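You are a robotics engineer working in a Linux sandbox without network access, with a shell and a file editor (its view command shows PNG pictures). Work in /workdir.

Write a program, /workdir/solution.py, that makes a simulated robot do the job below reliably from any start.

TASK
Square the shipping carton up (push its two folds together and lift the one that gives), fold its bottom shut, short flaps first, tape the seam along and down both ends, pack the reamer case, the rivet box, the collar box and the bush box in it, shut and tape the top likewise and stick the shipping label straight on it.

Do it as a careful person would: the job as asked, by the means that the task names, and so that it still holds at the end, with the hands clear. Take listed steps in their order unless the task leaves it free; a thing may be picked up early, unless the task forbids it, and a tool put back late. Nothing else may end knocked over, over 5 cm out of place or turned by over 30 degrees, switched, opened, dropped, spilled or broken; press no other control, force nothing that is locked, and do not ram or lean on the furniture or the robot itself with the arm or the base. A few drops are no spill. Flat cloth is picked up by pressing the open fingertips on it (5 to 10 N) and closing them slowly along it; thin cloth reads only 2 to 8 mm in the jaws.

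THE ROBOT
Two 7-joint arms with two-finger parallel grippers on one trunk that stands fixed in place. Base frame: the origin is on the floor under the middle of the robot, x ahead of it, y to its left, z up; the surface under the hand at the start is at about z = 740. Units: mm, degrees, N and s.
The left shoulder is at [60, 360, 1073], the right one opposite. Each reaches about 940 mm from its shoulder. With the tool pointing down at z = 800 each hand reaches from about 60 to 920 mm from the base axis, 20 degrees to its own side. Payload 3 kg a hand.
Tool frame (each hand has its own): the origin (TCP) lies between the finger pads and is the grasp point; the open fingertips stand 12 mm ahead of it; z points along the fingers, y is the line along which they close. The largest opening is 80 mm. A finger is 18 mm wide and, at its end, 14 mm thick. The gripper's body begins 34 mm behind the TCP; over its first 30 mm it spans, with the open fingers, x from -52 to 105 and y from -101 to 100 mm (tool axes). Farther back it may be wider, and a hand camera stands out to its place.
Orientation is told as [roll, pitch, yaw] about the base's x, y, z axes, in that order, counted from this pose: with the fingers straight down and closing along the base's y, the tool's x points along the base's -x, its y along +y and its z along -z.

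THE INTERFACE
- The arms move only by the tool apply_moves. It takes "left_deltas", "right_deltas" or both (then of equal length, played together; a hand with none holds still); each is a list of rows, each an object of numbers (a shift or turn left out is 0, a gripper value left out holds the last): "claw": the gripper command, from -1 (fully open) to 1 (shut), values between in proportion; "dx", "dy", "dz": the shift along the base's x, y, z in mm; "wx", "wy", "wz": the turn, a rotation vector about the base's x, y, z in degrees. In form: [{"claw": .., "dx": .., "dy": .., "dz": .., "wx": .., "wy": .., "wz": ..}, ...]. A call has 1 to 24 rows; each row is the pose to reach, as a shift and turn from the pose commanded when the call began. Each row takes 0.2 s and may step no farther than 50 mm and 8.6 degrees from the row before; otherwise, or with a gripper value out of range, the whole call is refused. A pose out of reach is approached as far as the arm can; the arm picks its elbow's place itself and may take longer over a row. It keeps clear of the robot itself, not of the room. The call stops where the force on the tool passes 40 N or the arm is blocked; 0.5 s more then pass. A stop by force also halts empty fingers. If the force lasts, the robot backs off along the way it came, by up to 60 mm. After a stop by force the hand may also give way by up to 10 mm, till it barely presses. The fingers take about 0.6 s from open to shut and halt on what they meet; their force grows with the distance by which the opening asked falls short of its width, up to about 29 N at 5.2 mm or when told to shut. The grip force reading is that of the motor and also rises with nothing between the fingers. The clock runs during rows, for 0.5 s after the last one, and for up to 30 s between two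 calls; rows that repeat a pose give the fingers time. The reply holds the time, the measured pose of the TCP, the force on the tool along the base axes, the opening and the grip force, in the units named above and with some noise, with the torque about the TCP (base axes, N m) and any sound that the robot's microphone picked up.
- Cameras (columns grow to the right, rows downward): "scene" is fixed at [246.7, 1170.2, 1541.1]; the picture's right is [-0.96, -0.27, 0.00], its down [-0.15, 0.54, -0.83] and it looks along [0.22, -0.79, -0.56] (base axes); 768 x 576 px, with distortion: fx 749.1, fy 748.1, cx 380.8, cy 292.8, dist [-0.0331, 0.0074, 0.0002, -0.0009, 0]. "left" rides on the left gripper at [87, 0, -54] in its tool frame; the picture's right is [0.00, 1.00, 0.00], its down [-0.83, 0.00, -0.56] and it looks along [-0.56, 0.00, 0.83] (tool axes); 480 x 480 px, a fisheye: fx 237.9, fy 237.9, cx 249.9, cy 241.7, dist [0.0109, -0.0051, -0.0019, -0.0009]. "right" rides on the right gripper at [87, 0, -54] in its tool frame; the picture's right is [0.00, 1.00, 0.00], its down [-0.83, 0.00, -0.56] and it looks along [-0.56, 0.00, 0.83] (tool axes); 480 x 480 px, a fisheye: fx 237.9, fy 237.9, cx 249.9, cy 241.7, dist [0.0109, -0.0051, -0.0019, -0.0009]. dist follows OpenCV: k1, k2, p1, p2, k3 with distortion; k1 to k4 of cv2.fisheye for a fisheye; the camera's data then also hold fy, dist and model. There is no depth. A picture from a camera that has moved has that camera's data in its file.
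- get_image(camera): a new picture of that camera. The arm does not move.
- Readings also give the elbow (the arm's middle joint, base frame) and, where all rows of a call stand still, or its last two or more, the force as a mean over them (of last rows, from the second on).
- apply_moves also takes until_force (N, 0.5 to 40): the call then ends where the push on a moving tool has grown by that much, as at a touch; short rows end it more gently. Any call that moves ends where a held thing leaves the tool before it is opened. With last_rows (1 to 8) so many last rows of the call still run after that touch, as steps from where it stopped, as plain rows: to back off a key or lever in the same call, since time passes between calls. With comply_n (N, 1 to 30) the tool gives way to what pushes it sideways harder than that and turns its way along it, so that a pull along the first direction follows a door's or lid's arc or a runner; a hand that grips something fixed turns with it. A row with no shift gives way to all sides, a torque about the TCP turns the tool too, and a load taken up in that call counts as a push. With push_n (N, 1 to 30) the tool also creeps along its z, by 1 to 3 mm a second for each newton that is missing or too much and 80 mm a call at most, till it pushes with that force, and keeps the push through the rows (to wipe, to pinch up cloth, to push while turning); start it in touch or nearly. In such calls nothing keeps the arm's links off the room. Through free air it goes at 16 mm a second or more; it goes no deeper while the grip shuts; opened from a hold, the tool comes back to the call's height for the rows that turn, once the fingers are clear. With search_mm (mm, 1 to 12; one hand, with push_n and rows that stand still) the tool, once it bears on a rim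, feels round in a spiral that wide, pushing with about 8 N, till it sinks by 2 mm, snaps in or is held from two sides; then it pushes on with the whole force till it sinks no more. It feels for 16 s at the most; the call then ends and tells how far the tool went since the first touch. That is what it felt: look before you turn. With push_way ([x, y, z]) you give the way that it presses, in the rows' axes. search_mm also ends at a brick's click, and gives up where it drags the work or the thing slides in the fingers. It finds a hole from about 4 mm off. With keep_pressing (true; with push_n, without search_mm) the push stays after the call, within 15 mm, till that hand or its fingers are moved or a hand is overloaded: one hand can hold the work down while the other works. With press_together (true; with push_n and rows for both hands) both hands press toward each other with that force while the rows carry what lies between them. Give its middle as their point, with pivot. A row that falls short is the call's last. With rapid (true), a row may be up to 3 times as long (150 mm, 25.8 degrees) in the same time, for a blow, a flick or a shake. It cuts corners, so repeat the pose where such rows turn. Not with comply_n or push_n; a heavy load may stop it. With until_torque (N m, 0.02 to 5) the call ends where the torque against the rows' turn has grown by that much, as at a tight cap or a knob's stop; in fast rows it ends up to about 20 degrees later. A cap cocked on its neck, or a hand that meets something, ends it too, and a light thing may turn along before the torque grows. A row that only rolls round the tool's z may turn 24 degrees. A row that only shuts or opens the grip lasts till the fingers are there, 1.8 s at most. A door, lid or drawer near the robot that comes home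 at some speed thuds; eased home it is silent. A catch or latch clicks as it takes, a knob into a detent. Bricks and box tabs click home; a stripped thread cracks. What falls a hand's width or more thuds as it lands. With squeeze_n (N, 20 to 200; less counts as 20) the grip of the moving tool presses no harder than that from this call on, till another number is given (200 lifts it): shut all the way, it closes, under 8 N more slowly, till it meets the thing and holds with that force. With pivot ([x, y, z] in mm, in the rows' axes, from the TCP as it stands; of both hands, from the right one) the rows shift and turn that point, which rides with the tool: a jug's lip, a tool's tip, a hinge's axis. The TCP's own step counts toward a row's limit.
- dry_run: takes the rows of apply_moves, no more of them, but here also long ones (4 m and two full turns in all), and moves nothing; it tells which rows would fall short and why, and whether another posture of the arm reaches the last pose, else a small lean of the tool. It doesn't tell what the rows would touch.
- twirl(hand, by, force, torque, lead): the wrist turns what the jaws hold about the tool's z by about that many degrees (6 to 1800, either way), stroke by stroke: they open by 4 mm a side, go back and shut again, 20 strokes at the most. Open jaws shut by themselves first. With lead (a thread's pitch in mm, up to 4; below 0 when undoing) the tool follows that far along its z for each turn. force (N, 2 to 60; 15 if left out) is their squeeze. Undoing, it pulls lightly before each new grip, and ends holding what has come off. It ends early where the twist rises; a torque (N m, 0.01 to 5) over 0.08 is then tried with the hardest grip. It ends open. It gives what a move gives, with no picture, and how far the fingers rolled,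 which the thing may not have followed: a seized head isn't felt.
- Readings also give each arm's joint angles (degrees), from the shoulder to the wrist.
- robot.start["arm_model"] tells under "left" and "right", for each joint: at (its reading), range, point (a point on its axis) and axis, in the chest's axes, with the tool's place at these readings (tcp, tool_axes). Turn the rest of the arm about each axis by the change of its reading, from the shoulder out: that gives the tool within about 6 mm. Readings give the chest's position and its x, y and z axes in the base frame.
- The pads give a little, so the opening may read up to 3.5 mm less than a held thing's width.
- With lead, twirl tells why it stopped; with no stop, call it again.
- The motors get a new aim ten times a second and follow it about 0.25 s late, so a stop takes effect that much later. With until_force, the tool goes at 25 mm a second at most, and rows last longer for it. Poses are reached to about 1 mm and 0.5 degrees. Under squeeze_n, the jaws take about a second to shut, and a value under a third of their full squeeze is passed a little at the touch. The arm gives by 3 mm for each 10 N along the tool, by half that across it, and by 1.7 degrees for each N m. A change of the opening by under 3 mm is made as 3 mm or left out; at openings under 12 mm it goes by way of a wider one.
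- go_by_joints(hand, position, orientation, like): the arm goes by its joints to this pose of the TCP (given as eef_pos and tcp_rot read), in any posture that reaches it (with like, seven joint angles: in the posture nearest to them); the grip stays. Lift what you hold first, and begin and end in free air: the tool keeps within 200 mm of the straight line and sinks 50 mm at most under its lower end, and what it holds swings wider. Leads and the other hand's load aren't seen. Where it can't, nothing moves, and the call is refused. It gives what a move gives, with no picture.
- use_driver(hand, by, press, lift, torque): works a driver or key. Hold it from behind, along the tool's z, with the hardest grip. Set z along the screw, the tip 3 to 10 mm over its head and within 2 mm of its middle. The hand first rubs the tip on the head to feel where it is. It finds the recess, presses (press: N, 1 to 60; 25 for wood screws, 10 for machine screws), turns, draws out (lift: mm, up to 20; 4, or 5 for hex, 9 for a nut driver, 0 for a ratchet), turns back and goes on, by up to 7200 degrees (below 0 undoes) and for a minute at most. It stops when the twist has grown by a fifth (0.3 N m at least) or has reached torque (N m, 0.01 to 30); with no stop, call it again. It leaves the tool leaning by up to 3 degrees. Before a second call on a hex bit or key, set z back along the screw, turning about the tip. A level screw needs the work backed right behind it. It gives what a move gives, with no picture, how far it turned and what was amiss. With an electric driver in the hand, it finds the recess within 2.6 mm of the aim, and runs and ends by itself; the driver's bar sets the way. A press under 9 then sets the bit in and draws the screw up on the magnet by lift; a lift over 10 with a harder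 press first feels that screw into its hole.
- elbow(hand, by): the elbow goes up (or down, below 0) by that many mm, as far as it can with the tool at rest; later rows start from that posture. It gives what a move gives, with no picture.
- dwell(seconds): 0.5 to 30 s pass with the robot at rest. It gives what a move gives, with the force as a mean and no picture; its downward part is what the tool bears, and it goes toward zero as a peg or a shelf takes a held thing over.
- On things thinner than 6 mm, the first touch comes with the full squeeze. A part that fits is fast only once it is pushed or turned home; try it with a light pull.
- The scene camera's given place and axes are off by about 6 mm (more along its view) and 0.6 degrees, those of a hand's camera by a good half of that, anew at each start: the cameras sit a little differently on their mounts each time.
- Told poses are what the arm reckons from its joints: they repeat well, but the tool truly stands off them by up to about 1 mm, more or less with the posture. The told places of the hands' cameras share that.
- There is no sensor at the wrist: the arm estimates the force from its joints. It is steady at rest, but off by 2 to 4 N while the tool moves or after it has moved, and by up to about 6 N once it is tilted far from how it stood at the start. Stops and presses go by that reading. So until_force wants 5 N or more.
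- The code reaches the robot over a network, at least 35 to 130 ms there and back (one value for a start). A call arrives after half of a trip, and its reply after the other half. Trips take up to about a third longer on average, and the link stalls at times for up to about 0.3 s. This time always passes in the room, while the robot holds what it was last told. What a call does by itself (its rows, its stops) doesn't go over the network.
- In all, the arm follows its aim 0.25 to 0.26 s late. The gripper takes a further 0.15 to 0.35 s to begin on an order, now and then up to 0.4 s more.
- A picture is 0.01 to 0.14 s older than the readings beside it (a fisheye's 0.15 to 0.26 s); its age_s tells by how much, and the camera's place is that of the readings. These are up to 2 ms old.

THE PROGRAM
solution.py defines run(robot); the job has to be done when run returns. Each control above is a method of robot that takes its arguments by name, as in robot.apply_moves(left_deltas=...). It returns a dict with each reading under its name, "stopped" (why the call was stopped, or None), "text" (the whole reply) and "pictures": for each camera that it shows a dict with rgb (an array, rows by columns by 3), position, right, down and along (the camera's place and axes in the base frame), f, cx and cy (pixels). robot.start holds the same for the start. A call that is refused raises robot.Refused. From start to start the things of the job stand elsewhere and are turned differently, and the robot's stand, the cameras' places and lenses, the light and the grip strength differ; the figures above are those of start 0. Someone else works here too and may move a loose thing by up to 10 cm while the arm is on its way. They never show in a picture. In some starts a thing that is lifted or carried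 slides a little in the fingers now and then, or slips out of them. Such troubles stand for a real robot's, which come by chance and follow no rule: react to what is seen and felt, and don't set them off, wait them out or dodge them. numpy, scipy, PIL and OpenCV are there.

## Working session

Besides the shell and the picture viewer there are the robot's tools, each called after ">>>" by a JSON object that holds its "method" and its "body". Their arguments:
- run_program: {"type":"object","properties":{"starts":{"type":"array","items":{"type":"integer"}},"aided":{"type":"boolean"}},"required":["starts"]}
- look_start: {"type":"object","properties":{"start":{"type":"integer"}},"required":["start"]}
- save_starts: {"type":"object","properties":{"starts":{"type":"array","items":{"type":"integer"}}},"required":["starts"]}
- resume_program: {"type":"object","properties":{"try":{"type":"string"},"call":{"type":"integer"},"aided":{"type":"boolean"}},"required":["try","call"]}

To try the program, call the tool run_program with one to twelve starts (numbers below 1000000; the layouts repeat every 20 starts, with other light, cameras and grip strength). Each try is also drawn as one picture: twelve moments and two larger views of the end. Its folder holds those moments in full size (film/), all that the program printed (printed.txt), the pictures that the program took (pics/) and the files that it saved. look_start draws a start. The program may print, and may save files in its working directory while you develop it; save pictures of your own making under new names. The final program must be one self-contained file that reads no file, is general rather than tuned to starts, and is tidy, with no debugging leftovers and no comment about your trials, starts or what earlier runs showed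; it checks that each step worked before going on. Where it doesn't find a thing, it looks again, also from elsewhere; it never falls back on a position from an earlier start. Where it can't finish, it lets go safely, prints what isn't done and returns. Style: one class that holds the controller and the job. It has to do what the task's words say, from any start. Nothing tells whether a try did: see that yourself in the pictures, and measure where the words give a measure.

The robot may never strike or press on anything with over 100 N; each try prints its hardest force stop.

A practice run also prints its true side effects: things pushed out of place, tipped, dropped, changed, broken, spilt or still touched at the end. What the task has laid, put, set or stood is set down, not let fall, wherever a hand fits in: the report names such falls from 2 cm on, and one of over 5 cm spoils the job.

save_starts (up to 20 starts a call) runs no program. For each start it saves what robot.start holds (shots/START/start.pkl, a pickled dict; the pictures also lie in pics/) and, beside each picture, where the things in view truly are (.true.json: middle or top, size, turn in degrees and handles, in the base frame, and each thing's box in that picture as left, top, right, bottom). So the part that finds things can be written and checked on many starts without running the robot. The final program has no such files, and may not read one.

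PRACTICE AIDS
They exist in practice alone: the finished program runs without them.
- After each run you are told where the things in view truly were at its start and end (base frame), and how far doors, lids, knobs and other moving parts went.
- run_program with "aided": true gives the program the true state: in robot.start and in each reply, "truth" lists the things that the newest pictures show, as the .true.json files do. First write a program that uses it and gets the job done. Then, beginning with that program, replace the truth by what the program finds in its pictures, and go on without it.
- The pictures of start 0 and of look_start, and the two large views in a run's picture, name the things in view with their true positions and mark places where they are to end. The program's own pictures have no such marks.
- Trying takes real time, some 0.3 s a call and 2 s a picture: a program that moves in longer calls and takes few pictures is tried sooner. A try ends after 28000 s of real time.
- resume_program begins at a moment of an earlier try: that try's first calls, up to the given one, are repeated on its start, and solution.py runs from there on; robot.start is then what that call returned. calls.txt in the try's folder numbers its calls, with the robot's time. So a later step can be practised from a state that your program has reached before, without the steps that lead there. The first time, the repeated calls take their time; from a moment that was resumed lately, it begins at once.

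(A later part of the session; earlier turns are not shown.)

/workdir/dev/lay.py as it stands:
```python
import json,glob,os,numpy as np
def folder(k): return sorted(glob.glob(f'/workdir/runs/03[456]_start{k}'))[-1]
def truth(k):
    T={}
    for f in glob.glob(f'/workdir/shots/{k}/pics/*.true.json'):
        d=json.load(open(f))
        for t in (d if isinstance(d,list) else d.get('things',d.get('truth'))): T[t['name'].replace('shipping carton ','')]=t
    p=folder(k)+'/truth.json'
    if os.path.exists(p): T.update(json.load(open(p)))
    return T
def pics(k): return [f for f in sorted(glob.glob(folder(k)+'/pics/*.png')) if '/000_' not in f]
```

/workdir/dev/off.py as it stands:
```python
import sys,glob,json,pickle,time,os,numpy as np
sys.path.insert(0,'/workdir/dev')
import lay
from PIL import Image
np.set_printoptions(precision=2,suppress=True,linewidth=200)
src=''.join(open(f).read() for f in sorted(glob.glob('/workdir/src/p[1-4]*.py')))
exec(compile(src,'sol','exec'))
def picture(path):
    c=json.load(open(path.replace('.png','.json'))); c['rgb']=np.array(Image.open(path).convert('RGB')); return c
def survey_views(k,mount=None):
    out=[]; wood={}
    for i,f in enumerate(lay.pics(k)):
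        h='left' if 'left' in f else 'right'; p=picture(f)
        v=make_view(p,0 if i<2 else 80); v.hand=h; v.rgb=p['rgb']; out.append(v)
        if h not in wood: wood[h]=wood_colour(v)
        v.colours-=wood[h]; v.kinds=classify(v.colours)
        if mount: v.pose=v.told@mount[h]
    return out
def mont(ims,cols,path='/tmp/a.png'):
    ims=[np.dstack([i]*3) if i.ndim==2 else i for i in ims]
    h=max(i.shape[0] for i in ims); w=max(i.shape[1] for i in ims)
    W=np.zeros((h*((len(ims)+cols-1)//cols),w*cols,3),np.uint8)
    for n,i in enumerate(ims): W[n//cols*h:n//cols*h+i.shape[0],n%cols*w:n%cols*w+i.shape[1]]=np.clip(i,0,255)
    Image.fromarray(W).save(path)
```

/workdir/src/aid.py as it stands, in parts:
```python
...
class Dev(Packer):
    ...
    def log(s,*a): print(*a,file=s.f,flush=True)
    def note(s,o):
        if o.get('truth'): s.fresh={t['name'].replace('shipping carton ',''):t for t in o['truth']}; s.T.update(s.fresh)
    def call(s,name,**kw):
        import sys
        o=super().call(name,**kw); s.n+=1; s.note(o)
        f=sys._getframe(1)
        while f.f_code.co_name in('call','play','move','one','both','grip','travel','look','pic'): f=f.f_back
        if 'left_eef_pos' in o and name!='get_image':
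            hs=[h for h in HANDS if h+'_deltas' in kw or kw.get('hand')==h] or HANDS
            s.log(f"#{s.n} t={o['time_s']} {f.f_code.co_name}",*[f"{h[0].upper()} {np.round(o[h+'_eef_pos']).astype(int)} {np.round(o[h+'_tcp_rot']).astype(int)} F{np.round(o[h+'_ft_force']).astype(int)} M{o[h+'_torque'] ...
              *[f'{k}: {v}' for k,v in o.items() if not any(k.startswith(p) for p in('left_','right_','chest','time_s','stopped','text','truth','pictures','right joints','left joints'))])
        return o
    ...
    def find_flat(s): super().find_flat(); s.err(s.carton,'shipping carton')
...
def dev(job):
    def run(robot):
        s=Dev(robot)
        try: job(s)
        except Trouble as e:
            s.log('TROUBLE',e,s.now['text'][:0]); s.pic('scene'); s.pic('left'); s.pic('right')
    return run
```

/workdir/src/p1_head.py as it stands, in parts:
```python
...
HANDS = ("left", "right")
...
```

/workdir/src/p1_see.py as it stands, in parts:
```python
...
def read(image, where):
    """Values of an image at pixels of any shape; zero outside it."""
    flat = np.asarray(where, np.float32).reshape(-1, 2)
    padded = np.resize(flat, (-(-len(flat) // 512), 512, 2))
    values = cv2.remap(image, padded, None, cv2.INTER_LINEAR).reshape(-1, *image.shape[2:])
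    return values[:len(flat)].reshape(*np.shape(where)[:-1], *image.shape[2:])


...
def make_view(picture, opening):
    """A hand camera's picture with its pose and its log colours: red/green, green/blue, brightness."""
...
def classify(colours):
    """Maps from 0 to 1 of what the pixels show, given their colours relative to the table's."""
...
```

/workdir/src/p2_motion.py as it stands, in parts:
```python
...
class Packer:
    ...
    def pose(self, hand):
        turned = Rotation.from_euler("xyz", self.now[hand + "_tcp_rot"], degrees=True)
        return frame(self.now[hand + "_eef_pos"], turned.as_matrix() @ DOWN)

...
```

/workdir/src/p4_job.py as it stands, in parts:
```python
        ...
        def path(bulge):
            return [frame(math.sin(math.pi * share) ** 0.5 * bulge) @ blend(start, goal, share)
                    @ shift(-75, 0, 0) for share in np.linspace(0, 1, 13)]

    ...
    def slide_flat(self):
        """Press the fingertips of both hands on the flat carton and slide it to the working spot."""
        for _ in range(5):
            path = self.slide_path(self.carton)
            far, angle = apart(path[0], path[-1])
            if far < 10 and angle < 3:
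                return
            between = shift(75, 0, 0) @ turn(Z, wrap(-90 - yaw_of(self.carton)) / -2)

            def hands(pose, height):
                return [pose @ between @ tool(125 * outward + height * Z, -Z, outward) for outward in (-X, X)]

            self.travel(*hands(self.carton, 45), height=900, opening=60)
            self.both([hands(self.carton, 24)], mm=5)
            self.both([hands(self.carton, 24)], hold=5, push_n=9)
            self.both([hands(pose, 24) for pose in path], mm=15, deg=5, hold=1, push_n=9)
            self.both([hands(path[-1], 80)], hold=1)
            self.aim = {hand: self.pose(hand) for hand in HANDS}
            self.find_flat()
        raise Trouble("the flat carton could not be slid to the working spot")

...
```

>>> {"method": "run_program", "body": {"starts": [24,32,28,37], "aided": true}}

```text
start 24: the program crashed; ended at 2 s after 2 calls; force stops 0; side effects: none; picture: runs/046_start24/film.png
truly, at the start (base frame, mm): shipping carton middle [429.0, -42.0, 742.0], turned -76.0 degrees; reamer case middle [604.0, 289.0, 752.0], turned -170.0 degrees; shipping carton inside top [386.0, -53.0, 818.0], turned -76.0 degrees; rivet box middle [383.0, 137.0, 758.0], turned 111.0 degrees; collar box middle [507.0, 164.0, 758.0], turned -145.0 degrees; bush box middle [408.0, 261.0, 757.0], turned 104.0 degrees; shipping label middle [696.0, -331.0, 815.0], turned -95.0 degrees; label feeder middle [721.0, -333.0, 777.0], turned -95.0 degrees; shipping carton right top flap middle [556.0, -196.0, 744.0], turned to -0.0 degrees (shut 90.0, open 0.0); shipping carton back top flap middle [552.0, -165.0, 751.0], turned to 0.0 degrees (shut 90.0, open 0.0); shipping carton right wall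 middle [474.0, -217.0, 744.0], turned to 2.0 degrees (shut 90.0, open 0.0); shipping carton back wall middle [466.0, -187.0, 751.0], turned to 178.0 degrees (shut 90.0, open 0.0); shipping carton right bottom flap middle [392.0, -238.0, 744.0], turned to -0.0 degrees (shut 90.0, open 0.0); red tape gun middle [517.0, -523.0, 769.0], turned -8.0 degrees; shipping carton back bottom flap middle [380.0, -209.0, 751.0], turned to 0.0 degrees (shut 90.0, open 0.0); leaflet middle [799.0, -10.0, 873.0], turned -91.0 degrees
truly, at the end (base frame, mm): shipping carton middle [429.0, -42.0, 742.0], turned -76.0 degrees; reamer case middle [604.0, 289.0, 752.0], turned -170.0 degrees; shipping carton inside top [386.0, -53.0, 818.0], turned -76.0 degrees; rivet box middle [383.0, 137.0, 758.0], turned 111.0 degrees; collar box middle [507.0, 164.0, 758.0], turned -145.0 degrees; bush box middle [408.0, 261.0, 757.0], turned 104.0 degrees; shipping label middle [696.0, -331.0, 815.0], turned -95.0 degrees; shipping carton back top flap middle [552.0, -165.0, 751.0], turned to 0.0 degrees (shut 90.0, open 0.0); shipping carton back wall middle [466.0, -187.0, 751.0], turned to 178.0 degrees (shut 90.0, open 0.0); shipping carton right top flap middle [556.0, -196.0, 744.0], turned to -0.0 degrees (shut 90.0, open 0.0); shipping carton right wall middle [474.0, -217.0, 744.0], turned to 2.0 degrees (shut 90.0, open 0.0); shipping carton back bottom flap middle [380.0, -209.0, 751.0], turned to 0.0 degrees (shut 90.0, open 0.0); shipping carton right bottom flap middle [392.0, -238.0, 744.0], turned to -0.0 degrees (shut 90.0, open 0.0); label feeder middle [721.0, -333.0, 777.0], turned -95.0 degrees; shipping carton front top flap middle [515.0, -20.0, 742.0], turned to 0.0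 degrees (shut 90.0, open 0.0); shipping carton left top flap middle [504.0, 8.0, 748.0], turned to 0.0 degrees (shut 90.0, open 0.0)
truly, parts that move: shipping carton right top flap turns from 90 (shut) to 0 (open) degrees: -0 at the start, -0 to -0 on the way, -0 at the end; shipping carton back top flap turns from 90 (shut) to 0 (open) degrees: 0 at the start, 0 to 0 on the way, 0 at the end; shipping carton right wall turns from 90 (shut) to 0 (open) degrees: 2 at the start, 2 to 2 on the way, 2 at the end; shipping carton back wall turns from 90 (shut) to 0 (open) degrees: 178 at the start, 178 to 178 on the way, 178 at the end; shipping carton right bottom flap turns from 90 (shut) to 0 (open) degrees: -0 at the start, -0 to -0 on the way, -0 at the end; shipping carton back bottom flap turns from 90 (shut) to 0 (open) degrees: 0 at the start, 0 to 0 on the way, 0 at the end; shipping carton front top flap turns from 90 (shut) to 0 (open) degrees: 0 at the start, 0 to 0 on the way, 0 at the end; shipping carton left top flap turns from 90 (shut) to 0 (open) degrees: 0 at the start, 0 to 0 on the way, 0 at the end
Traceback (most recent call last):
  File "solution.py", line 1194, in run
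    try: job(s)
         ~~~^^^
  File "solution.py", line 1200, in run
    s.survey(); s.stand_by(); s.make_room(); s.find_flat(); s.slide_flat(); s.square()
    ~~~~~~~~^^
  File "solution.py", line 1170, in survey
    super().survey(); s.log('    SURVEY spot',s.spot,'edges',s.near_edge,s.left_edge,'leaflet',s.leaflet[:2,3],*[f'{n} {F[:2,3]}' for n,F in s.boxes.items()])
    ~~~~~~~~~~~~~~^^
  File "solution.py", line 547, in survey
    views = self.look_over(470, 230, 1200, 15, 0, 0)
  File "solution.py", line 543, in look_over
    return self.look(*HANDS)
           ~~~~~~~~~^^^^^^^^
  File "solution.py", line 1156, in look
    pickle.dump(dict(hand=h,tag=tag,picture=s.now['pictures'][h],truth=s.now.get('truth'),opening=s.opening(h),tool=s.pose(h),mount=s.mount[h],wood=s.wood[h],carton=s.carton,boxes=dict(s.boxes),gun=s.gun,label=s.label,n=s.n),open(f'v_{s.n:03}_{tag}_{h}.pkl','wb'))
                                            ~~~~~~~~~~~~~~~~~^^^
KeyError: 'left'

start 32: the program crashed; ended at 2 s after 2 calls; force stops 0; side effects: none; picture: runs/046_start32/film.png
truly, at the start (base frame, mm): shipping carton middle [587.0, -151.0, 742.0], turned -110.0 degrees; reamer case middle [460.0, 307.0, 752.0], turned 17.0 degrees; shipping carton inside top [545.0, -136.0, 818.0], turned -110.0 degrees; rivet box middle [497.0, 197.0, 758.0], turned -6.0 degrees; collar box middle [673.0, 75.0, 758.0], turned 141.0 degrees; bush box middle [352.0, -13.0, 757.0], turned 5.0 degrees; shipping label middle [737.0, -414.0, 815.0], turned -69.0 degrees; shipping carton back wall middle [536.0, -292.0, 751.0], turned to 178.0 degrees (shut 90.0, open 0.0); shipping carton back top flap middle [620.0, -322.0, 751.0], turned to 0.0 degrees (shut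 90.0, open 0.0); shipping carton back bottom flap middle [453.0, -262.0, 751.0], turned to 0.0 degrees (shut 90.0, open 0.0); red tape gun middle [505.0, -504.0, 769.0], turned -1.0 degrees; label feeder middle [761.0, -404.0, 777.0], turned -69.0 degrees; shipping carton front top flap middle [670.0, -180.0, 742.0], turned to 0.0 degrees (shut 90.0, open 0.0); shipping carton left wall middle [597.0, -122.0, 748.0], turned to 2.0 degrees (shut 90.0, open 0.0); shipping carton front bottom flap middle [503.0, -121.0, 742.0], turned to 0.0 degrees (shut 90.0, open 0.0); shipping carton left top flap middle [677.0, -151.0, 748.0], turned to 0.0 degrees (shut 90.0, open 0.0)
truly, at the end (base frame, mm): shipping carton middle [587.0, -151.0, 742.0], turned -110.0 degrees; reamer case middle [460.0, 307.0, 752.0], turned 17.0 degrees; shipping carton inside top [545.0, -136.0, 818.0], turned -110.0 degrees; rivet box middle [497.0, 197.0, 758.0], turned -6.0 degrees; collar box middle [673.0, 75.0, 758.0], turned 141.0 degrees; bush box middle [352.0, -13.0, 757.0], turned 5.0 degrees; shipping label middle [737.0, -414.0, 815.0], turned -69.0 degrees; shipping carton back wall middle [536.0, -292.0, 751.0], turned to 178.0 degrees (shut 90.0, open 0.0); shipping carton back bottom flap middle [453.0, -262.0, 751.0], turned to 0.0 degrees (shut 90.0, open 0.0); shipping carton back top flap middle [620.0, -322.0, 751.0], turned to 0.0 degrees (shut 90.0, open 0.0); shipping carton left wall middle [597.0, -122.0, 748.0], turned to 2.0 degrees (shut 90.0, open 0.0); shipping carton front bottom flap middle [503.0, -121.0, 742.0], turned to 0.0 degrees (shut 90.0, open 0.0); shipping carton left bottom flap middle [517.0, -94.0, 748.0], turned to 0.0 degrees (shut 90.0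, open 0.0); shipping carton front top flap middle [670.0, -180.0, 742.0], turned to 0.0 degrees (shut 90.0, open 0.0); shipping carton left top flap middle [677.0, -151.0, 748.0], turned to 0.0 degrees (shut 90.0, open 0.0); red tape gun middle [505.0, -504.0, 769.0], turned -1.0 degrees
truly, parts that move: shipping carton back wall turns from 90 (shut) to 0 (open) degrees: 178 at the start, 178 to 178 on the way, 178 at the end; shipping carton back top flap turns from 90 (shut) to 0 (open) degrees: 0 at the start, 0 to 0 on the way, 0 at the end; shipping carton back bottom flap turns from 90 (shut) to 0 (open) degrees: 0 at the start, 0 to 0 on the way, 0 at the end; shipping carton front top flap turns from 90 (shut) to 0 (open) degrees: 0 at the start, 0 to 0 on the way, 0 at the end; shipping carton left wall turns from 90 (shut) to 0 (open) degrees: 2 at the start, 2 to 2 on the way, 2 at the end; shipping carton front bottom flap turns from 90 (shut) to 0 (open) degrees: 0 at the start, 0 to 0 on the way, 0 at the end; shipping carton left top flap turns from 90 (shut) to 0 (open) degrees: 0 at the start, 0 to 0 on the way, 0 at the end; shipping carton left bottom flap turns from 90 (shut) to 0 (open) degrees: 0 at the start, 0 to 0 on the way, 0 at the end
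Traceback (most recent call last):
  File "solution.py", line 1194, in run
    try: job(s)
         ~~~^^^
  File "solution.py", line 1200, in run
    s.survey(); s.stand_by(); s.make_room(); s.find_flat(); s.slide_flat(); s.square()
    ~~~~~~~~^^
  File "solution.py", line 1170, in survey
    super().survey(); s.log('    SURVEY spot',s.spot,'edges',s.near_edge,s.left_edge,'leaflet',s.leaflet[:2,3],*[f'{n} {F[:2,3]}' for n,F in s.boxes.items()])
    ~~~~~~~~~~~~~~^^
  File "solution.py", line 547, in survey
    views = self.look_over(470, 230, 1200, 15, 0, 0)
  File "solution.py", line 543, in look_over
    return self.look(*HANDS)
           ~~~~~~~~~^^^^^^^^
  File "solution.py", line 1156, in look
    pickle.dump(dict(hand=h,tag=tag,picture=s.now['pictures'][h],truth=s.now.get('truth'),opening=s.opening(h),tool=s.pose(h),mount=s.mount[h],wood=s.wood[h],carton=s.carton,boxes=dict(s.boxes),gun=s.gun,label=s.label,n=s.n),open(f'v_{s.n:03}_{tag}_{h}.pkl','wb'))
                                            ~~~~~~~~~~~~~~~~~^^^
KeyError: 'left'

start 28: the program crashed; ended at 1 s after 2 calls; force stops 0; side effects: none; picture: runs/046_start28/film.png
truly, at the start (base frame, mm): shipping carton middle [409.0, -21.0, 742.0], turned -1.0 degrees; reamer case middle [549.0, 213.0, 752.0], turned 46.0 degrees; shipping carton inside top [408.0, -66.0, 818.0], turned -1.0 degrees; rivet box middle [367.0, 171.0, 758.0], turned 75.0 degrees; collar box middle [485.0, 438.0, 758.0], turned -164.0 degrees; bush box middle [439.0, 277.0, 757.0], turned -52.0 degrees; shipping label middle [677.0, -275.0, 815.0], turned -101.0 degrees; shipping carton back top flap middle [561.0, 64.0, 751.0], turned to 0.0 degrees (shut 90.0, open 0.0); shipping carton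 back bottom flap middle [556.0, -113.0, 751.0], turned to 0.0 degrees (shut 90.0, open 0.0); shipping carton front top flap middle [411.0, 68.0, 742.0], turned to 0.0 degrees (shut 90.0, open 0.0); shipping carton back wall middle [558.0, -25.0, 751.0], turned to 178.0 degrees (shut 90.0, open 0.0); shipping carton left top flap middle [380.0, 64.0, 748.0], turned to 0.0 degrees (shut 90.0, open 0.0); leaflet middle [780.0, 52.0, 873.0], turned -88.0 degrees; label feeder middle [702.0, -280.0, 777.0], turned -101.0 degrees; shipping carton front bottom flap middle [407.0, -110.0, 742.0], turned to 0.0 degrees (shut 90.0, open 0.0); shipping carton left bottom flap middle [377.0, -105.0, 748.0], turned to 0.0 degrees (shut 90.0, open 0.0)
truly, at the end (base frame, mm): shipping carton middle [409.0, -21.0, 742.0], turned -1.0 degrees; reamer case middle [549.0, 213.0, 752.0], turned 46.0 degrees; shipping carton inside top [408.0, -66.0, 818.0], turned -1.0 degrees; rivet box middle [367.0, 171.0, 758.0], turned 75.0 degrees; collar box middle [485.0, 438.0, 758.0], turned -164.0 degrees; bush box middle [439.0, 277.0, 757.0], turned -52.0 degrees; shipping label middle [677.0, -275.0, 815.0], turned -101.0 degrees; label feeder middle [702.0, -280.0, 777.0], turned -101.0 degrees; shipping carton back bottom flap middle [556.0, -113.0, 751.0], turned to 0.0 degrees (shut 90.0, open 0.0); red tape gun middle [439.0, -386.0, 769.0], turned 12.0 degrees; shipping carton back top flap middle [561.0, 64.0, 751.0], turned to 0.0 degrees (shut 90.0, open 0.0); shipping carton front bottom flap middle [407.0, -110.0, 742.0], turned to 0.0 degrees (shut 90.0, open 0.0); leaflet middle [780.0, 52.0, 873.0], turned -88.0 degrees; shipping carton left bottom flap middle [377.0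, -105.0, 748.0], turned to 0.0 degrees (shut 90.0, open 0.0); shipping carton back wall middle [558.0, -25.0, 751.0], turned to 178.0 degrees (shut 90.0, open 0.0); shipping carton front top flap middle [411.0, 68.0, 742.0], turned to 0.0 degrees (shut 90.0, open 0.0)
truly, parts that move: shipping carton back top flap turns from 90 (shut) to 0 (open) degrees: 0 at the start, 0 to 0 on the way, 0 at the end; shipping carton back bottom flap turns from 90 (shut) to 0 (open) degrees: 0 at the start, 0 to 0 on the way, 0 at the end; shipping carton front top flap turns from 90 (shut) to 0 (open) degrees: 0 at the start, 0 to 0 on the way, 0 at the end; shipping carton back wall turns from 90 (shut) to 0 (open) degrees: 178 at the start, 178 to 178 on the way, 178 at the end; shipping carton left top flap turns from 90 (shut) to 0 (open) degrees: 0 at the start, 0 to 0 on the way, 0 at the end; shipping carton front bottom flap turns from 90 (shut) to 0 (open) degrees: 0 at the start, 0 to 0 on the way, 0 at the end; shipping carton left bottom flap turns from 90 (shut) to 0 (open) degrees: 0 at the start, 0 to 0 on the way, 0 at the end
Traceback (most recent call last):
  File "solution.py", line 1194, in run
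    try: job(s)
         ~~~^^^
  File "solution.py", line 1200, in run
    s.survey(); s.stand_by(); s.make_room(); s.find_flat(); s.slide_flat(); s.square()
    ~~~~~~~~^^
  File "solution.py", line 1170, in survey
    super().survey(); s.log('    SURVEY spot',s.spot,'edges',s.near_edge,s.left_edge,'leaflet',s.leaflet[:2,3],*[f'{n} {F[:2,3]}' for n,F in s.boxes.items()])
    ~~~~~~~~~~~~~~^^
  File "solution.py", line 547, in survey
    views = self.look_over(470, 230, 1200, 15, 0, 0)
  File "solution.py", line 543, in look_over
    return self.look(*HANDS)
           ~~~~~~~~~^^^^^^^^
  File "solution.py", line 1156, in look
    pickle.dump(dict(hand=h,tag=tag,picture=s.now['pictures'][h],truth=s.now.get('truth'),opening=s.opening(h),tool=s.pose(h),mount=s.mount[h],wood=s.wood[h],carton=s.carton,boxes=dict(s.boxes),gun=s.gun,label=s.label,n=s.n),open(f'v_{s.n:03}_{tag}_{h}.pkl','wb'))
                                            ~~~~~~~~~~~~~~~~~^^^
KeyError: 'left'

start 37: the program crashed; ended at 2 s after 2 calls; force stops 0; side effects: none; picture: runs/046_start37/film.png
truly, at the start (base frame, mm): shipping carton middle [488.0, -132.0, 742.0], turned -110.0 degrees; reamer case middle [564.0, 84.0, 752.0], turned -72.0 degrees; shipping carton inside top [446.0, -117.0, 818.0], turned -110.0 degrees; rivet box middle [341.0, 49.0, 758.0], turned 167.0 degrees; collar box middle [389.0, 264.0, 758.0], turned -48.0 degrees; bush box middle [541.0, 223.0, 757.0], turned 17.0 degrees; shipping label middle [672.0, -452.0, 815.0], turned -80.0 degrees; leaflet middle [739.0, -42.0, 873.0], turned -92.0 degrees; shipping carton back top flap middle [522.0, -303.0, 751.0], turned to 0.0 degrees (shut 90.0, open 0.0); shipping carton back wall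 middle [438.0, -273.0, 751.0], turned to 178.0 degrees (shut 90.0, open 0.0); shipping carton back bottom flap middle [355.0, -243.0, 751.0], turned to 0.0 degrees (shut 90.0, open 0.0); red tape gun middle [392.0, -500.0, 769.0], turned 7.0 degrees; shipping carton front top flap middle [572.0, -162.0, 742.0], turned to 0.0 degrees (shut 90.0, open 0.0); shipping carton left top flap middle [579.0, -132.0, 748.0], turned to 0.0 degrees (shut 90.0, open 0.0); shipping carton left wall middle [499.0, -103.0, 748.0], turned to 2.0 degrees (shut 90.0, open 0.0); shipping carton front bottom flap middle [405.0, -102.0, 742.0], turned to 0.0 degrees (shut 90.0, open 0.0)
truly, at the end (base frame, mm): shipping carton middle [488.0, -132.0, 742.0], turned -110.0 degrees; reamer case middle [564.0, 84.0, 752.0], turned -72.0 degrees; shipping carton inside top [446.0, -117.0, 818.0], turned -110.0 degrees; rivet box middle [341.0, 49.0, 758.0], turned 167.0 degrees; collar box middle [389.0, 264.0, 758.0], turned -48.0 degrees; bush box middle [541.0, 223.0, 757.0], turned 17.0 degrees; shipping label middle [672.0, -452.0, 815.0], turned -80.0 degrees; shipping carton back top flap middle [522.0, -303.0, 751.0], turned to 0.0 degrees (shut 90.0, open 0.0); shipping carton back wall middle [438.0, -273.0, 751.0], turned to 178.0 degrees (shut 90.0, open 0.0); shipping carton front top flap middle [572.0, -162.0, 742.0], turned to 0.0 degrees (shut 90.0, open 0.0); shipping carton left top flap middle [579.0, -132.0, 748.0], turned to 0.0 degrees (shut 90.0, open 0.0); shipping carton left wall middle [499.0, -103.0, 748.0], turned to 2.0 degrees (shut 90.0, open 0.0); leaflet middle [739.0, -42.0, 873.0], turned -92.0 degrees; shipping carton back bottom flap middle [355.0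, -243.0, 751.0], turned to 0.0 degrees (shut 90.0, open 0.0); shipping carton left bottom flap middle [418.0, -75.0, 748.0], turned to 0.0 degrees (shut 90.0, open 0.0); shipping carton front bottom flap middle [405.0, -102.0, 742.0], turned to 0.0 degrees (shut 90.0, open 0.0)
truly, parts that move: shipping carton back top flap turns from 90 (shut) to 0 (open) degrees: 0 at the start, 0 to 0 on the way, 0 at the end; shipping carton back wall turns from 90 (shut) to 0 (open) degrees: 178 at the start, 178 to 178 on the way, 178 at the end; shipping carton back bottom flap turns from 90 (shut) to 0 (open) degrees: 0 at the start, 0 to 0 on the way, 0 at the end; shipping carton front top flap turns from 90 (shut) to 0 (open) degrees: 0 at the start, 0 to 0 on the way, 0 at the end; shipping carton left top flap turns from 90 (shut) to 0 (open) degrees: 0 at the start, 0 to 0 on the way, 0 at the end; shipping carton left wall turns from 90 (shut) to 0 (open) degrees: 2 at the start, 2 to 2 on the way, 2 at the end; shipping carton front bottom flap turns from 90 (shut) to 0 (open) degrees: 0 at the start, 0 to 0 on the way, 0 at the end; shipping carton left bottom flap turns from 90 (shut) to 0 (open) degrees: 0 at the start, 0 to 0 on the way, 0 at the end
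Traceback (most recent call last):
  File "solution.py", line 1194, in run
    try: job(s)
         ~~~^^^
  File "solution.py", line 1200, in run
    s.survey(); s.stand_by(); s.make_room(); s.find_flat(); s.slide_flat(); s.square()
    ~~~~~~~~^^
  File "solution.py", line 1170, in survey
    super().survey(); s.log('    SURVEY spot',s.spot,'edges',s.near_edge,s.left_edge,'leaflet',s.leaflet[:2,3],*[f'{n} {F[:2,3]}' for n,F in s.boxes.items()])
    ~~~~~~~~~~~~~~^^
  File "solution.py", line 547, in survey
    views = self.look_over(470, 230, 1200, 15, 0, 0)
  File "solution.py", line 543, in look_over
    return self.look(*HANDS)
           ~~~~~~~~~^^^^^^^^
  File "solution.py", line 1156, in look
    pickle.dump(dict(hand=h,tag=tag,picture=s.now['pictures'][h],truth=s.now.get('truth'),opening=s.opening(h),tool=s.pose(h),mount=s.mount[h],wood=s.wood[h],carton=s.carton,boxes=dict(s.boxes),gun=s.gun,label=s.label,n=s.n),open(f'v_{s.n:03}_{tag}_{h}.pkl','wb'))
                                            ~~~~~~~~~~~~~~~~~^^^
KeyError: 'left'
```

```bash
cd /workdir/src; python3 - <<'EOF'
s=open('aid.py').read()
s=s.replace("picture=s.now['pictures'][h],truth=s.now.get('truth')","picture=s.last['pictures'][h],truth=s.last.get('truth')").replace("s.n+=1; s.note(o)","s.n+=1; s.note(o); s.last=o")
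s=s.replace("    return run\n","        except Exception:\n            import traceback; s.log(traceback.format_exc())\n    return run\n")
open('aid.py','w').write(s)
EOF
./mk; cat ../runs/046_start24/calls.txt | cut -c1-200
```

```text
1 1.6 s apply_moves
2 1.7 s get_image
```

>>> {"method": "run_program", "body": {"starts": [24,37], "aided": true}}

```text
start 24: the program ran to its end; ended at 756 s after 391 calls; force stops 0; side effects: none; picture: runs/047_start24/film.png
truly, at the start (base frame, mm): shipping carton middle [429.0, -42.0, 742.0], turned -76.0 degrees; reamer case middle [604.0, 289.0, 752.0], turned -170.0 degrees; shipping carton inside top [386.0, -53.0, 818.0], turned -76.0 degrees; rivet box middle [383.0, 137.0, 758.0], turned 111.0 degrees; collar box middle [507.0, 164.0, 758.0], turned -145.0 degrees; bush box middle [408.0, 261.0, 757.0], turned 104.0 degrees; shipping label middle [696.0, -331.0, 815.0], turned -95.0 degrees; label feeder middle [721.0, -333.0, 777.0], turned -95.0 degrees; shipping carton right top flap middle [556.0, -196.0, 744.0], turned to -0.0 degrees (shut 90.0, open 0.0); shipping carton back top flap middle [552.0, -165.0, 751.0], turned to 0.0 degrees (shut 90.0, open 0.0); shipping carton right wall middle [474.0, -217.0, 744.0], turned to 2.0 degrees (shut 90.0, open 0.0); shipping carton back wall middle [466.0, -187.0, 751.0], turned to 178.0 degrees (shut 90.0, open 0.0); shipping carton right bottom flap middle [392.0, -238.0, 744.0], turned to -0.0 degrees (shut 90.0, open 0.0); red tape gun middle [517.0, -523.0, 769.0], turned -8.0 degrees; shipping carton back bottom flap middle [380.0, -209.0, 751.0], turned to 0.0 degrees (shut 90.0, open 0.0); leaflet middle [799.0, -10.0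, 873.0], turned -91.0 degrees
truly, at the end (base frame, mm): shipping carton middle [538.0, 133.0, 792.0], turned 0.0 degrees; shipping label middle [546.0, 93.0, 845.0], turned -90.0 degrees; shipping carton front top flap middle [537.0, 95.0, 843.0], turned to 90.2 degrees (shut 90.0, open 0.0); label feeder middle [722.0, -333.0, 777.0], turned -95.0 degrees; green tray middle [442.0, 603.0, 757.0], turned -90.0 degrees; red tape gun middle [518.0, -522.0, 769.0], turned -7.0 degrees; shipping carton back top flap middle [539.0, 18.0, 843.0], turned to 90.1 degrees (shut 90.0, open 0.0); shipping carton back wall middle [539.0, -20.0, 792.0], turned to 91.0 degrees (shut 90.0, open 0.0); shipping carton left top flap middle [470.0, 57.0, 839.0], turned to 89.9 degrees (shut 90.0, open 0.0); red tray middle [647.0, 600.0, 757.0], turned -90.0 degrees; shipping carton right top flap middle [607.0, 56.0, 839.0], turned to 89.9 degrees (shut 90.0, open 0.0); shipping carton left wall middle [432.0, 57.0, 792.0], turned to 89.0 degrees (shut 90.0, open 0.0); shipping carton back bottom flap middle [539.0, 18.0, 742.0], turned to 90.0 degrees (shut 90.0, open 0.0)
truly, parts that move: shipping carton right top flap turns from 90 (shut) to 0 (open) degrees: -0 at the start, -0.4 to 99.1 on the way, 89.9 at the end; shipping carton back top flap turns from 90 (shut) to 0 (open) degrees: 0 at the start, -89.3 to 90.3 on the way, 90.1 at the end; shipping carton right wall turns from 90 (shut) to 0 (open) degrees: 2 at the start, 2 to 135 on the way, 89 at the end; shipping carton back wall turns from 90 (shut) to 0 (open) degrees: 178 at the start, 45 to 178 on the way, 91 at the end; shipping carton right bottom flap turns from 90 (shut) to 0 (open) degrees: -0 at the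 start, -0 to 103.4 on the way, 89.7 at the end; shipping carton back bottom flap turns from 90 (shut) to 0 (open) degrees: 0 at the start, -90.7 to 90.3 on the way, 90 at the end; shipping carton front top flap turns from 90 (shut) to 0 (open) degrees: 0 at the start, -89.3 to 90.3 on the way, 90.2 at the end; shipping carton left top flap turns from 90 (shut) to 0 (open) degrees: 0 at the start, -0.1 to 101.5 on the way, 89.9 at the end

start 37: the program ran to its end; ended at 118 s after 68 calls; force stops 0; side effects: stores carton back bottom is still touched; stores carton back top is still touched; picture: runs/047_start37/film.png
truly, at the start (base frame, mm): shipping carton middle [488.0, -132.0, 742.0], turned -110.0 degrees; reamer case middle [564.0, 84.0, 752.0], turned -72.0 degrees; shipping carton inside top [446.0, -117.0, 818.0], turned -110.0 degrees; rivet box middle [341.0, 49.0, 758.0], turned 167.0 degrees; collar box middle [389.0, 264.0, 758.0], turned -48.0 degrees; bush box middle [541.0, 223.0, 757.0], turned 17.0 degrees; shipping label middle [672.0, -452.0, 815.0], turned -80.0 degrees; leaflet middle [739.0, -42.0, 873.0], turned -92.0 degrees; shipping carton back top flap middle [522.0, -303.0, 751.0], turned to 0.0 degrees (shut 90.0, open 0.0); shipping carton back wall middle [438.0, -273.0, 751.0], turned to 178.0 degrees (shut 90.0, open 0.0); shipping carton back bottom flap middle [355.0, -243.0, 751.0], turned to 0.0 degrees (shut 90.0, open 0.0); red tape gun middle [392.0, -500.0, 769.0], turned 7.0 degrees; shipping carton front top flap middle [572.0, -162.0, 742.0], turned to 0.0 degrees (shut 90.0, open 0.0); shipping carton left top flap middle [579.0, -132.0, 748.0], turned to 0.0 degrees (shut 90.0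, open 0.0); shipping carton left wall middle [499.0, -103.0, 748.0], turned to 2.0 degrees (shut 90.0, open 0.0); shipping carton front bottom flap middle [405.0, -102.0, 742.0], turned to 0.0 degrees (shut 90.0, open 0.0)
truly, at the end (base frame, mm): reamer case middle [663.0, 364.0, 752.0], turned 0.0 degrees; shipping carton inside top [479.0, 70.0, 822.0], turned -137.0 degrees; collar box middle [389.0, 264.0, 758.0], turned -48.0 degrees; shipping label middle [672.0, -452.0, 815.0], turned -80.0 degrees; shipping carton back top flap middle [462.0, -128.0, 749.0], turned to 0.5 degrees (shut 90.0, open 0.0); shipping carton back bottom flap middle [341.0, 2.0, 749.0], turned to 0.5 degrees (shut 90.0, open 0.0); shipping carton right top flap middle [438.0, -146.0, 742.0], turned to -0.1 degrees (shut 90.0, open 0.0); shipping carton right bottom flap middle [322.0, -21.0, 742.0], turned to -0.1 degrees (shut 90.0, open 0.0); shipping carton back wall middle [402.0, -63.0, 749.0], turned to 178.0 degrees (shut 90.0, open 0.0); shipping carton front bottom flap middle [451.0, 104.0, 745.0], turned to 0.1 degrees (shut 90.0, open 0.0); shipping carton front top flap middle [572.0, -26.0, 746.0], turned to 0.5 degrees (shut 90.0, open 0.0); shipping carton left bottom flap middle [476.0, 122.0, 753.0], turned to 0.0 degrees (shut 90.0, open 0.0); shipping carton left top flap middle [591.0, -3.0, 753.0], turned to -0.2 degrees (shut 90.0, open 0.0); shipping carton left wall middle [533.0, 60.0, 753.0], turned to 2.0 degrees (shut 90.0, open 0.0); leaflet middle [765.0, -46.0, 873.0], turned -92.0 degrees; red tape gun middle [392.0, -500.0, 769.0], turned 7.0 degrees
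truly, parts that move: shipping carton back top flap turns from 90 (shut) to 0 (open) degrees: 0 at the start, 0 to 0.5 on the way, 0.5 at the end; shipping carton back wall turns from 90 (shut) to 0 (open) degrees: 178 at the start, 178 to 178 on the way, 178 at the end; shipping carton back bottom flap turns from 90 (shut) to 0 (open) degrees: 0 at the start, 0 to 0.6 on the way, 0.5 at the end; shipping carton front top flap turns from 90 (shut) to 0 (open) degrees: 0 at the start, 0 to 0.5 on the way, 0.5 at the end; shipping carton left top flap turns from 90 (shut) to 0 (open) degrees: 0 at the start, -0.2 to 0.3 on the way, -0.2 at the end; shipping carton left wall turns from 90 (shut) to 0 (open) degrees: 2 at the start, 2 to 2 on the way, 2 at the end; shipping carton front bottom flap turns from 90 (shut) to 0 (open) degrees: 0 at the start, 0 to 0.1 on the way, 0.1 at the end; shipping carton left bottom flap turns from 90 (shut) to 0 (open) degrees: 0 at the start, 0 to 0 on the way, 0 at the end
```

```bash
cd /workdir; ./lg 047_start37 170 | grep -v '^#.*\(stand_by\|eyes\|look_over\)' | tail -42; grep -h 'SEEN\|SURVEY\|TROUBLE\|LABEL' runs/047_start24/log.txt | cut -c1-170
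```

```text
#24 t=43.6 pick L [565 85 848] [0 0 -72] F[0 1 0] o56 
 SEEN reamer case [565.6 84.8 764. ] -72.4 fit 0.89 err [1.6 0.8] -0.4 tilt 0
#26 t=45.8 pick L [566 85 784] [0 0 -72] F[-1 2 1] o56 
#27 t=47.8 pick L [566 85 758] [0 0 -72] F[1 1 1] o56 
#28 t=49.7 pick L [566 85 758] [0 0 -72] F[1 1 1] o40 
#29 t=52.1 pick L [565 84 803] [0 0 -72] F[2 2 -3] o40 
#30 t=53.2 pick L [565 84 802] [0 0 -72] F[1 2 -3] o40 
#32 t=58.0 set_down L [663 364 769] [0 0 0] F[0 1 -2] o40 
#33 t=59.7 set_down L [663 364 758] [0 0 0] F[1 2 2] o40 stopped in row 5 (left hand): the force on the tool changed by as much as was asked; the commanded pose now lies 
#34 t=61.4 set_down L [663 364 758] [0 0 0] F[1 1 1] o54 
#35 t=62.8 set_down L [663 364 848] [0 0 0] F[0 1 -2] o54 
 SEEN reamer case [664.2 365.4 764. ] -0.6 fit 0.91 err [1.2 1.4] -0.6 tilt 0
#37 t=67.3 pick L [340 50 860] [0 0 -14] F[1 0 0] o71 
 SEEN rivet box [342.6 49.7 776. ] -13.4 fit 0.94 err [1.6 0.7] -0.4 tilt 0
#39 t=69.4 pick L [343 50 796] [0 0 -13] F[1 1 0] o71 
#40 t=71.4 pick L [343 50 770] [0 0 -13] F[2 1 0] o71 
#41 t=73.3 pick L [343 50 770] [0 0 -13] F[1 1 0] o55 
#42 t=75.7 pick L [343 50 815] [0 0 -13] F[1 1 -3] o55 
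#43 t=76.7 pick L [343 50 815] [0 0 -13] F[1 1 -3] o55 
#45 t=80.0 set_down L [528 275 782] [0 0 0] F[1 1 -3] o55 
#46 t=81.8 set_down L [528 275 770] [0 0 0] F[0 2 -3] o55 stopped in row 5 (left hand): the force on the tool changed by as much as was asked; the commanded pose now lies
#47 t=83.4 set_down L [528 275 770] [0 0 0] F[0 2 -1] o69 
#48 t=84.8 set_down L [528 274 860] [0 0 0] F[2 2 -1] o69 
 SEEN rivet box [529.5 276.3 776. ] 0.0 fit 0.94 err [2.5 1.3] 0.0 tilt 0
#50 t=88.9 find_flat L [464 10 1003] [0 9 -90] F[0 2 0] o69 R [464 -414 1003] [0 9 90] F[2 2 0] o80 
 SEEN shipping carton [488.7 -130.6 740. ] -109.5 fit 0.66 err [0.7 1.4] 0.5 tilt 0
#53 t=92.3 slide_flat L [524 -92 784] [0 0 -119] F[2 2 1] o60 R [402 -310 785] [0 0 61] F[1 -1 2] o60 
#54 t=93.9 slide_flat L [524 -92 764] [0 0 -119] F[0 1 1] o60 R [403 -310 764] [0 0 61] F[0 1 1] o60 
#55 t=95.8 slide_flat L [525 -93 762] [0 0 -119] F[-1 3 8] o60 R [403 -310 765] [0 0 61] F[-1 0 9] o60 
#56 t=101.2 slide_flat L [490 106 762] [0 0 -101] F[-3 -2 10] o60 R [444 -137 764] [0 0 80] F[-2 -3 11] o60 
#57 t=102.2 slide_flat L [496 115 762] [0 0 -100] F[-4 -2 9] o60 R [453 -129 765] [0 0 80] F[-4 -1 8] o60 
#58 t=103.5 slide_flat L [496 117 814] [0 0 -100] F[0 2 1] o60 R [454 -129 818] [0 0 80] F[0 0 -1] o60 
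#59 t=106.5 find_flat L [463 12 1004] [0 9 -90] F[1 2 0] o60 R [464 -414 1004] [0 9 90] F[1 2 0] o60 
 SEEN shipping carton [478.1 -160.3 740. ] 89.8 fit 0.29
#62 t=111.1 slide_flat L [603 -86 786] [0 0 180] F[0 1 0] o60 R [353 -85 785] [0 0 0] F[0 1 1] o60 
#63 t=112.8 slide_flat L [603 -86 767] [0 1 180] F[-1 1 4] o60 R [353 -85 764] [0 0 0] F[0 1 2] o60 
#64 t=114.6 slide_flat L [604 -86 765] [0 1 180] F[-2 1 9] o60 R [353 -85 764] [1 0 0] F[-1 -2 8] o60 
#65 t=117.9 slide_flat L [486 -154 764] [-1 0 131] F[0 2 0] o60 R [316 29 764] [0 0 -49] F[-2 0 2] o60 stopped in row 14 (right hand): the arm was blocked (hand on the ot
TROUBLE stopped in row 14 (right hand): the arm was blocked (hand on the other arm); the commanded pose is now the measured one 
#66 PIC scene Bb=0.5 Bt=0.5 Bw=178.0 fbf=0.1 ftf=0.5 lbf=0.0 ltf=-0.2 rbf=-0.1 rtf=-0.1 rw=2.0
#67 PIC left Bb=0.5 Bt=0.5 Bw=178.0 fbf=0.1 ftf=0.5 lbf=0.0 ltf=-0.2 lw=2.0 rbf=-0.1 rtf=-0.1 rw=2.0
#68 PIC right Bb=0.5 Bt=0.5 Bw=178.0 fbf=0.1 ftf=0.5 lbf=0.0 ltf=-0.2 lw=2.0 rbf=-0.1 rtf=-0.1
    SURVEY spot [540.   52.7] edges 312.0 468.0 leaflet [705.6  -7.4] rivet box [380.3 137.5] collar box [506.5 165.2] bush box [404.6 262.3] reamer case [603.5 289. ]
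    SEEN rivet box [382.3 137.2 776. ] -69.4 fit 0.92 err [-0.7  0.2] -0.4 tilt 0
    SEEN rivet box [587.3 409.7 776. ] 0.0 fit 0.96 err [-0.7  1.7] 0.0 tilt 0
    SEEN collar box [506.5 166.  776. ] 35.0 fit 0.95 err [-0.5  2. ] 0.0 tilt 0
    SEEN collar box [705.8 409.7 776. ] 0.0 fit 0.94 err [-1.2  1.7] 0.0 tilt 0
    SEEN shipping carton [430.3 -39.8 740. ] -75.3 fit 0.69 err [1.3 2.2] 0.7 tilt 0
    SEEN shipping carton [537.1  50.9 740. ] -90.3 fit 0.61
    SEEN red tape gun [ 418.4 -526.1  769. ] -7.7 fit 0.72 err [-3.6  0.9] 0.3 tilt 0
    SEEN bush box [407.6 262.6 774. ] -76.0 fit 0.72 err [-0.4  1.6] 0.0 tilt 0
    SEEN collar box [705.8 409.7 776. ] 0.0 fit 0.80 err [-1.2  1.7] 0.0 tilt 0
    SEEN reamer case [603.5 318.2 764. ] 10.6 fit 0.84 err [-0.5  1.2] -0.4 tilt 0
    SEEN reamer case [602.8 318.7 764. ] 10.6 fit 0.82 err [-1.2  1.7] -0.4 tilt 0
    SEEN rivet box [587.6 409.7 776. ] 0.0 fit 0.97 err [-0.4  1.7] 0.0 tilt 0
    SEEN red tape gun [ 419.5 -525.9  769. ] -7.3 fit 0.72 err [-4.5  1.1] 0.7 tilt 0
    SEEN shipping label [ 694.5 -330.5  815. ] -4.8 fit 0.59 err [-1.5  0.5] 0.2 tilt 0
#370 PIC scene Bb=90.0 Bt=90.1 Bw=91.0 LABEL [545.0, 93.0, 845.0] yaw -90.0 tilt 0 z [844.0, 845.0] carton [538.0, 133.0, 792.0] yaw 0.0 tilt 90 ftf=90.3 ltf=89.9 lw=89.0
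#391 PIC scene Bb=90.0 Bt=90.1 Bw=91.0 LABEL [546.0, 93.0, 845.0] yaw -90.0 tilt 0 z [844.0, 845.0] carton [538.0, 133.0, 792.0] yaw 0.0 tilt 90 ftf=90.2 ltf=89.9 lw=89.0
```

View /workdir/runs/047_start37/film.png

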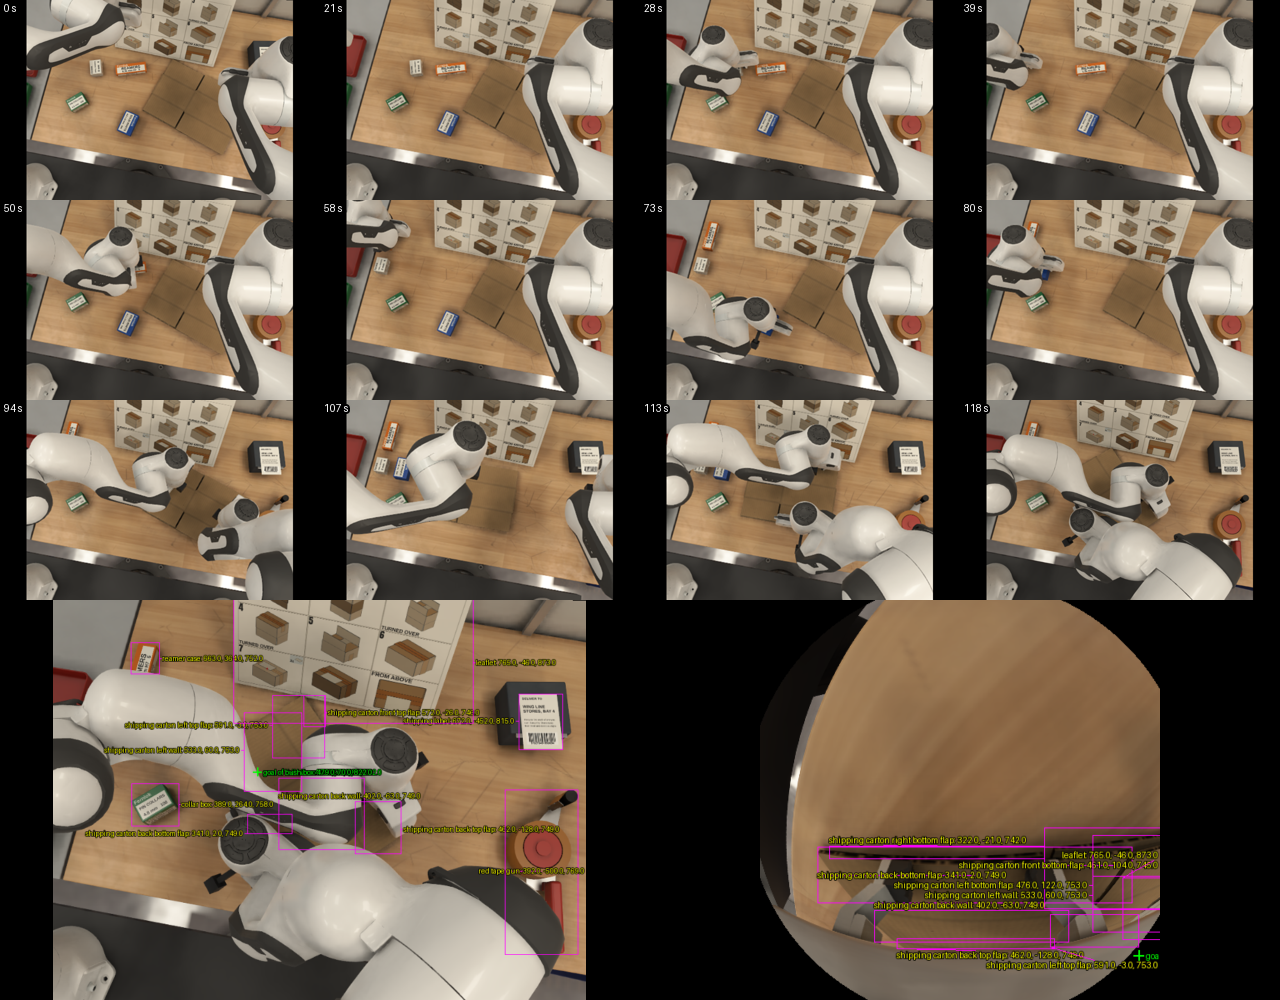

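```bash
cd /workdir; sed -i 's/            self.aim = {hand: self.pose(hand) for hand in HANDS}\n            self.find_flat()//' src/p4_job.py; python3 - <<'EOF'
s=open('/workdir/src/p4_job.py').read()
s=s.replace("""            self.aim = {hand: self.pose(hand) for hand in HANDS}
            self.find_flat()""","""            self.aim = {hand: self.pose(hand) for hand in HANDS}
            self.carton = path[-1]
            self.find_flat()""")
open('/workdir/src/p4_job.py','w').write(s)
EOF
cat >> dev/off.py <<'EOF'
def load(f):
    d=pickle.load(open(f,'rb')); v=make_view(d['picture'],d['opening']); v.pose=v.told@d['mount']; v.colours-=d['wood']; v.kinds=classify(v.colours)
    v.hand=d['hand']; v.rgb=d['picture']['rgb']; v.d=d; v.T={t['name'].replace('shipping carton ',''):t for t in d['truth'] or []}; v.file=f; return v
def loads(run,pat): return [load(f) for f in sorted(glob.glob(f'/workdir/runs/{run}/v_*_{pat}_*.pkl'))]
def tagged(v,im=None):
    im=np.ascontiguousarray(np.clip(v.rgb if im is None else im,0,255).astype(np.uint8)); cv2.putText(im,os.path.basename(v.file)[2:-4],(4,14),0,.5,(255,255,0)); return im
EOF
ls runs/047_start24/*.pkl | sed 's/.*v_//; s/.pkl//' | tr '\n' ' '; cd dev; python3 - <<'EOF'
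from off import *
V=[]
for t in ('lying','spread','folded','bottom'): V+=loads('047_start24',t+'-?')[:4]
mont([tagged(v)[:420] for v in V],4)
EOF
```

```text
002_look_over_left 003_look_over_right 005_look_over_left 006_look_over_right 008_look_over_left 009_look_over_right 012_find_box_left 018_held_left 023_find_box_left 025_find_box_left 031_held_left 036_find_box_left 038_find_flat_left 039_find_flat_right 046_find_flat_left 047_find_flat_right 062_lying-d_left 063_lying-d_right 065_lying-s_left 066_lying-s_right 079_open-d_left 080_open-d_right 082_open-s_left 083_open-s_right 092_open-d_left 093_open-d_right 095_open-s_left 096_open-s_right 103_spread-d_left 104_spread-d_right 106_spread-s_left 107_spread-s_right 124_folded-d_left 125_folded-d_right 127_folded-s_left 128_folded-s_right 131_find_gun_right 137_gunheld_right 170_closed-d_left 171_closed-d_right 173_closed-s_left 174_closed-s_right 193_bottom-d_left 194_bottom-d_right 196_bottom-s_left 197_bottom-s_right 204_bspread-d_left 205_bspread-d_right 207_bspread-s_left 208_bspread-s_right 211_find_box_left 217_held_left 224_packed_left 228_find_box_left 234_held_left 241_packed_left 244_find_box_left 246_find_box_left 252_held_left 259_packed_left 262_find_box_left 268_held_left 275_packed_left 279_full-d_left 280_full-d_right 282_full-s_left 283_full-s_right 301_bfolded-d_left 302_bfolded-d_right 304_bfolded-s_left 305_bfolded-s_right 308_find_gun_right 314_gunheld_right 347_bclosed-d_left 348_bclosed-d_right 350_bclosed-s_left 351_bclosed-s_right 355_find_label_right 362_labelheld_right 369_laid_right 383_pressed_right 385_end-d_left 386_end-d_right 388_end-s_left 389_end-s_right 
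```

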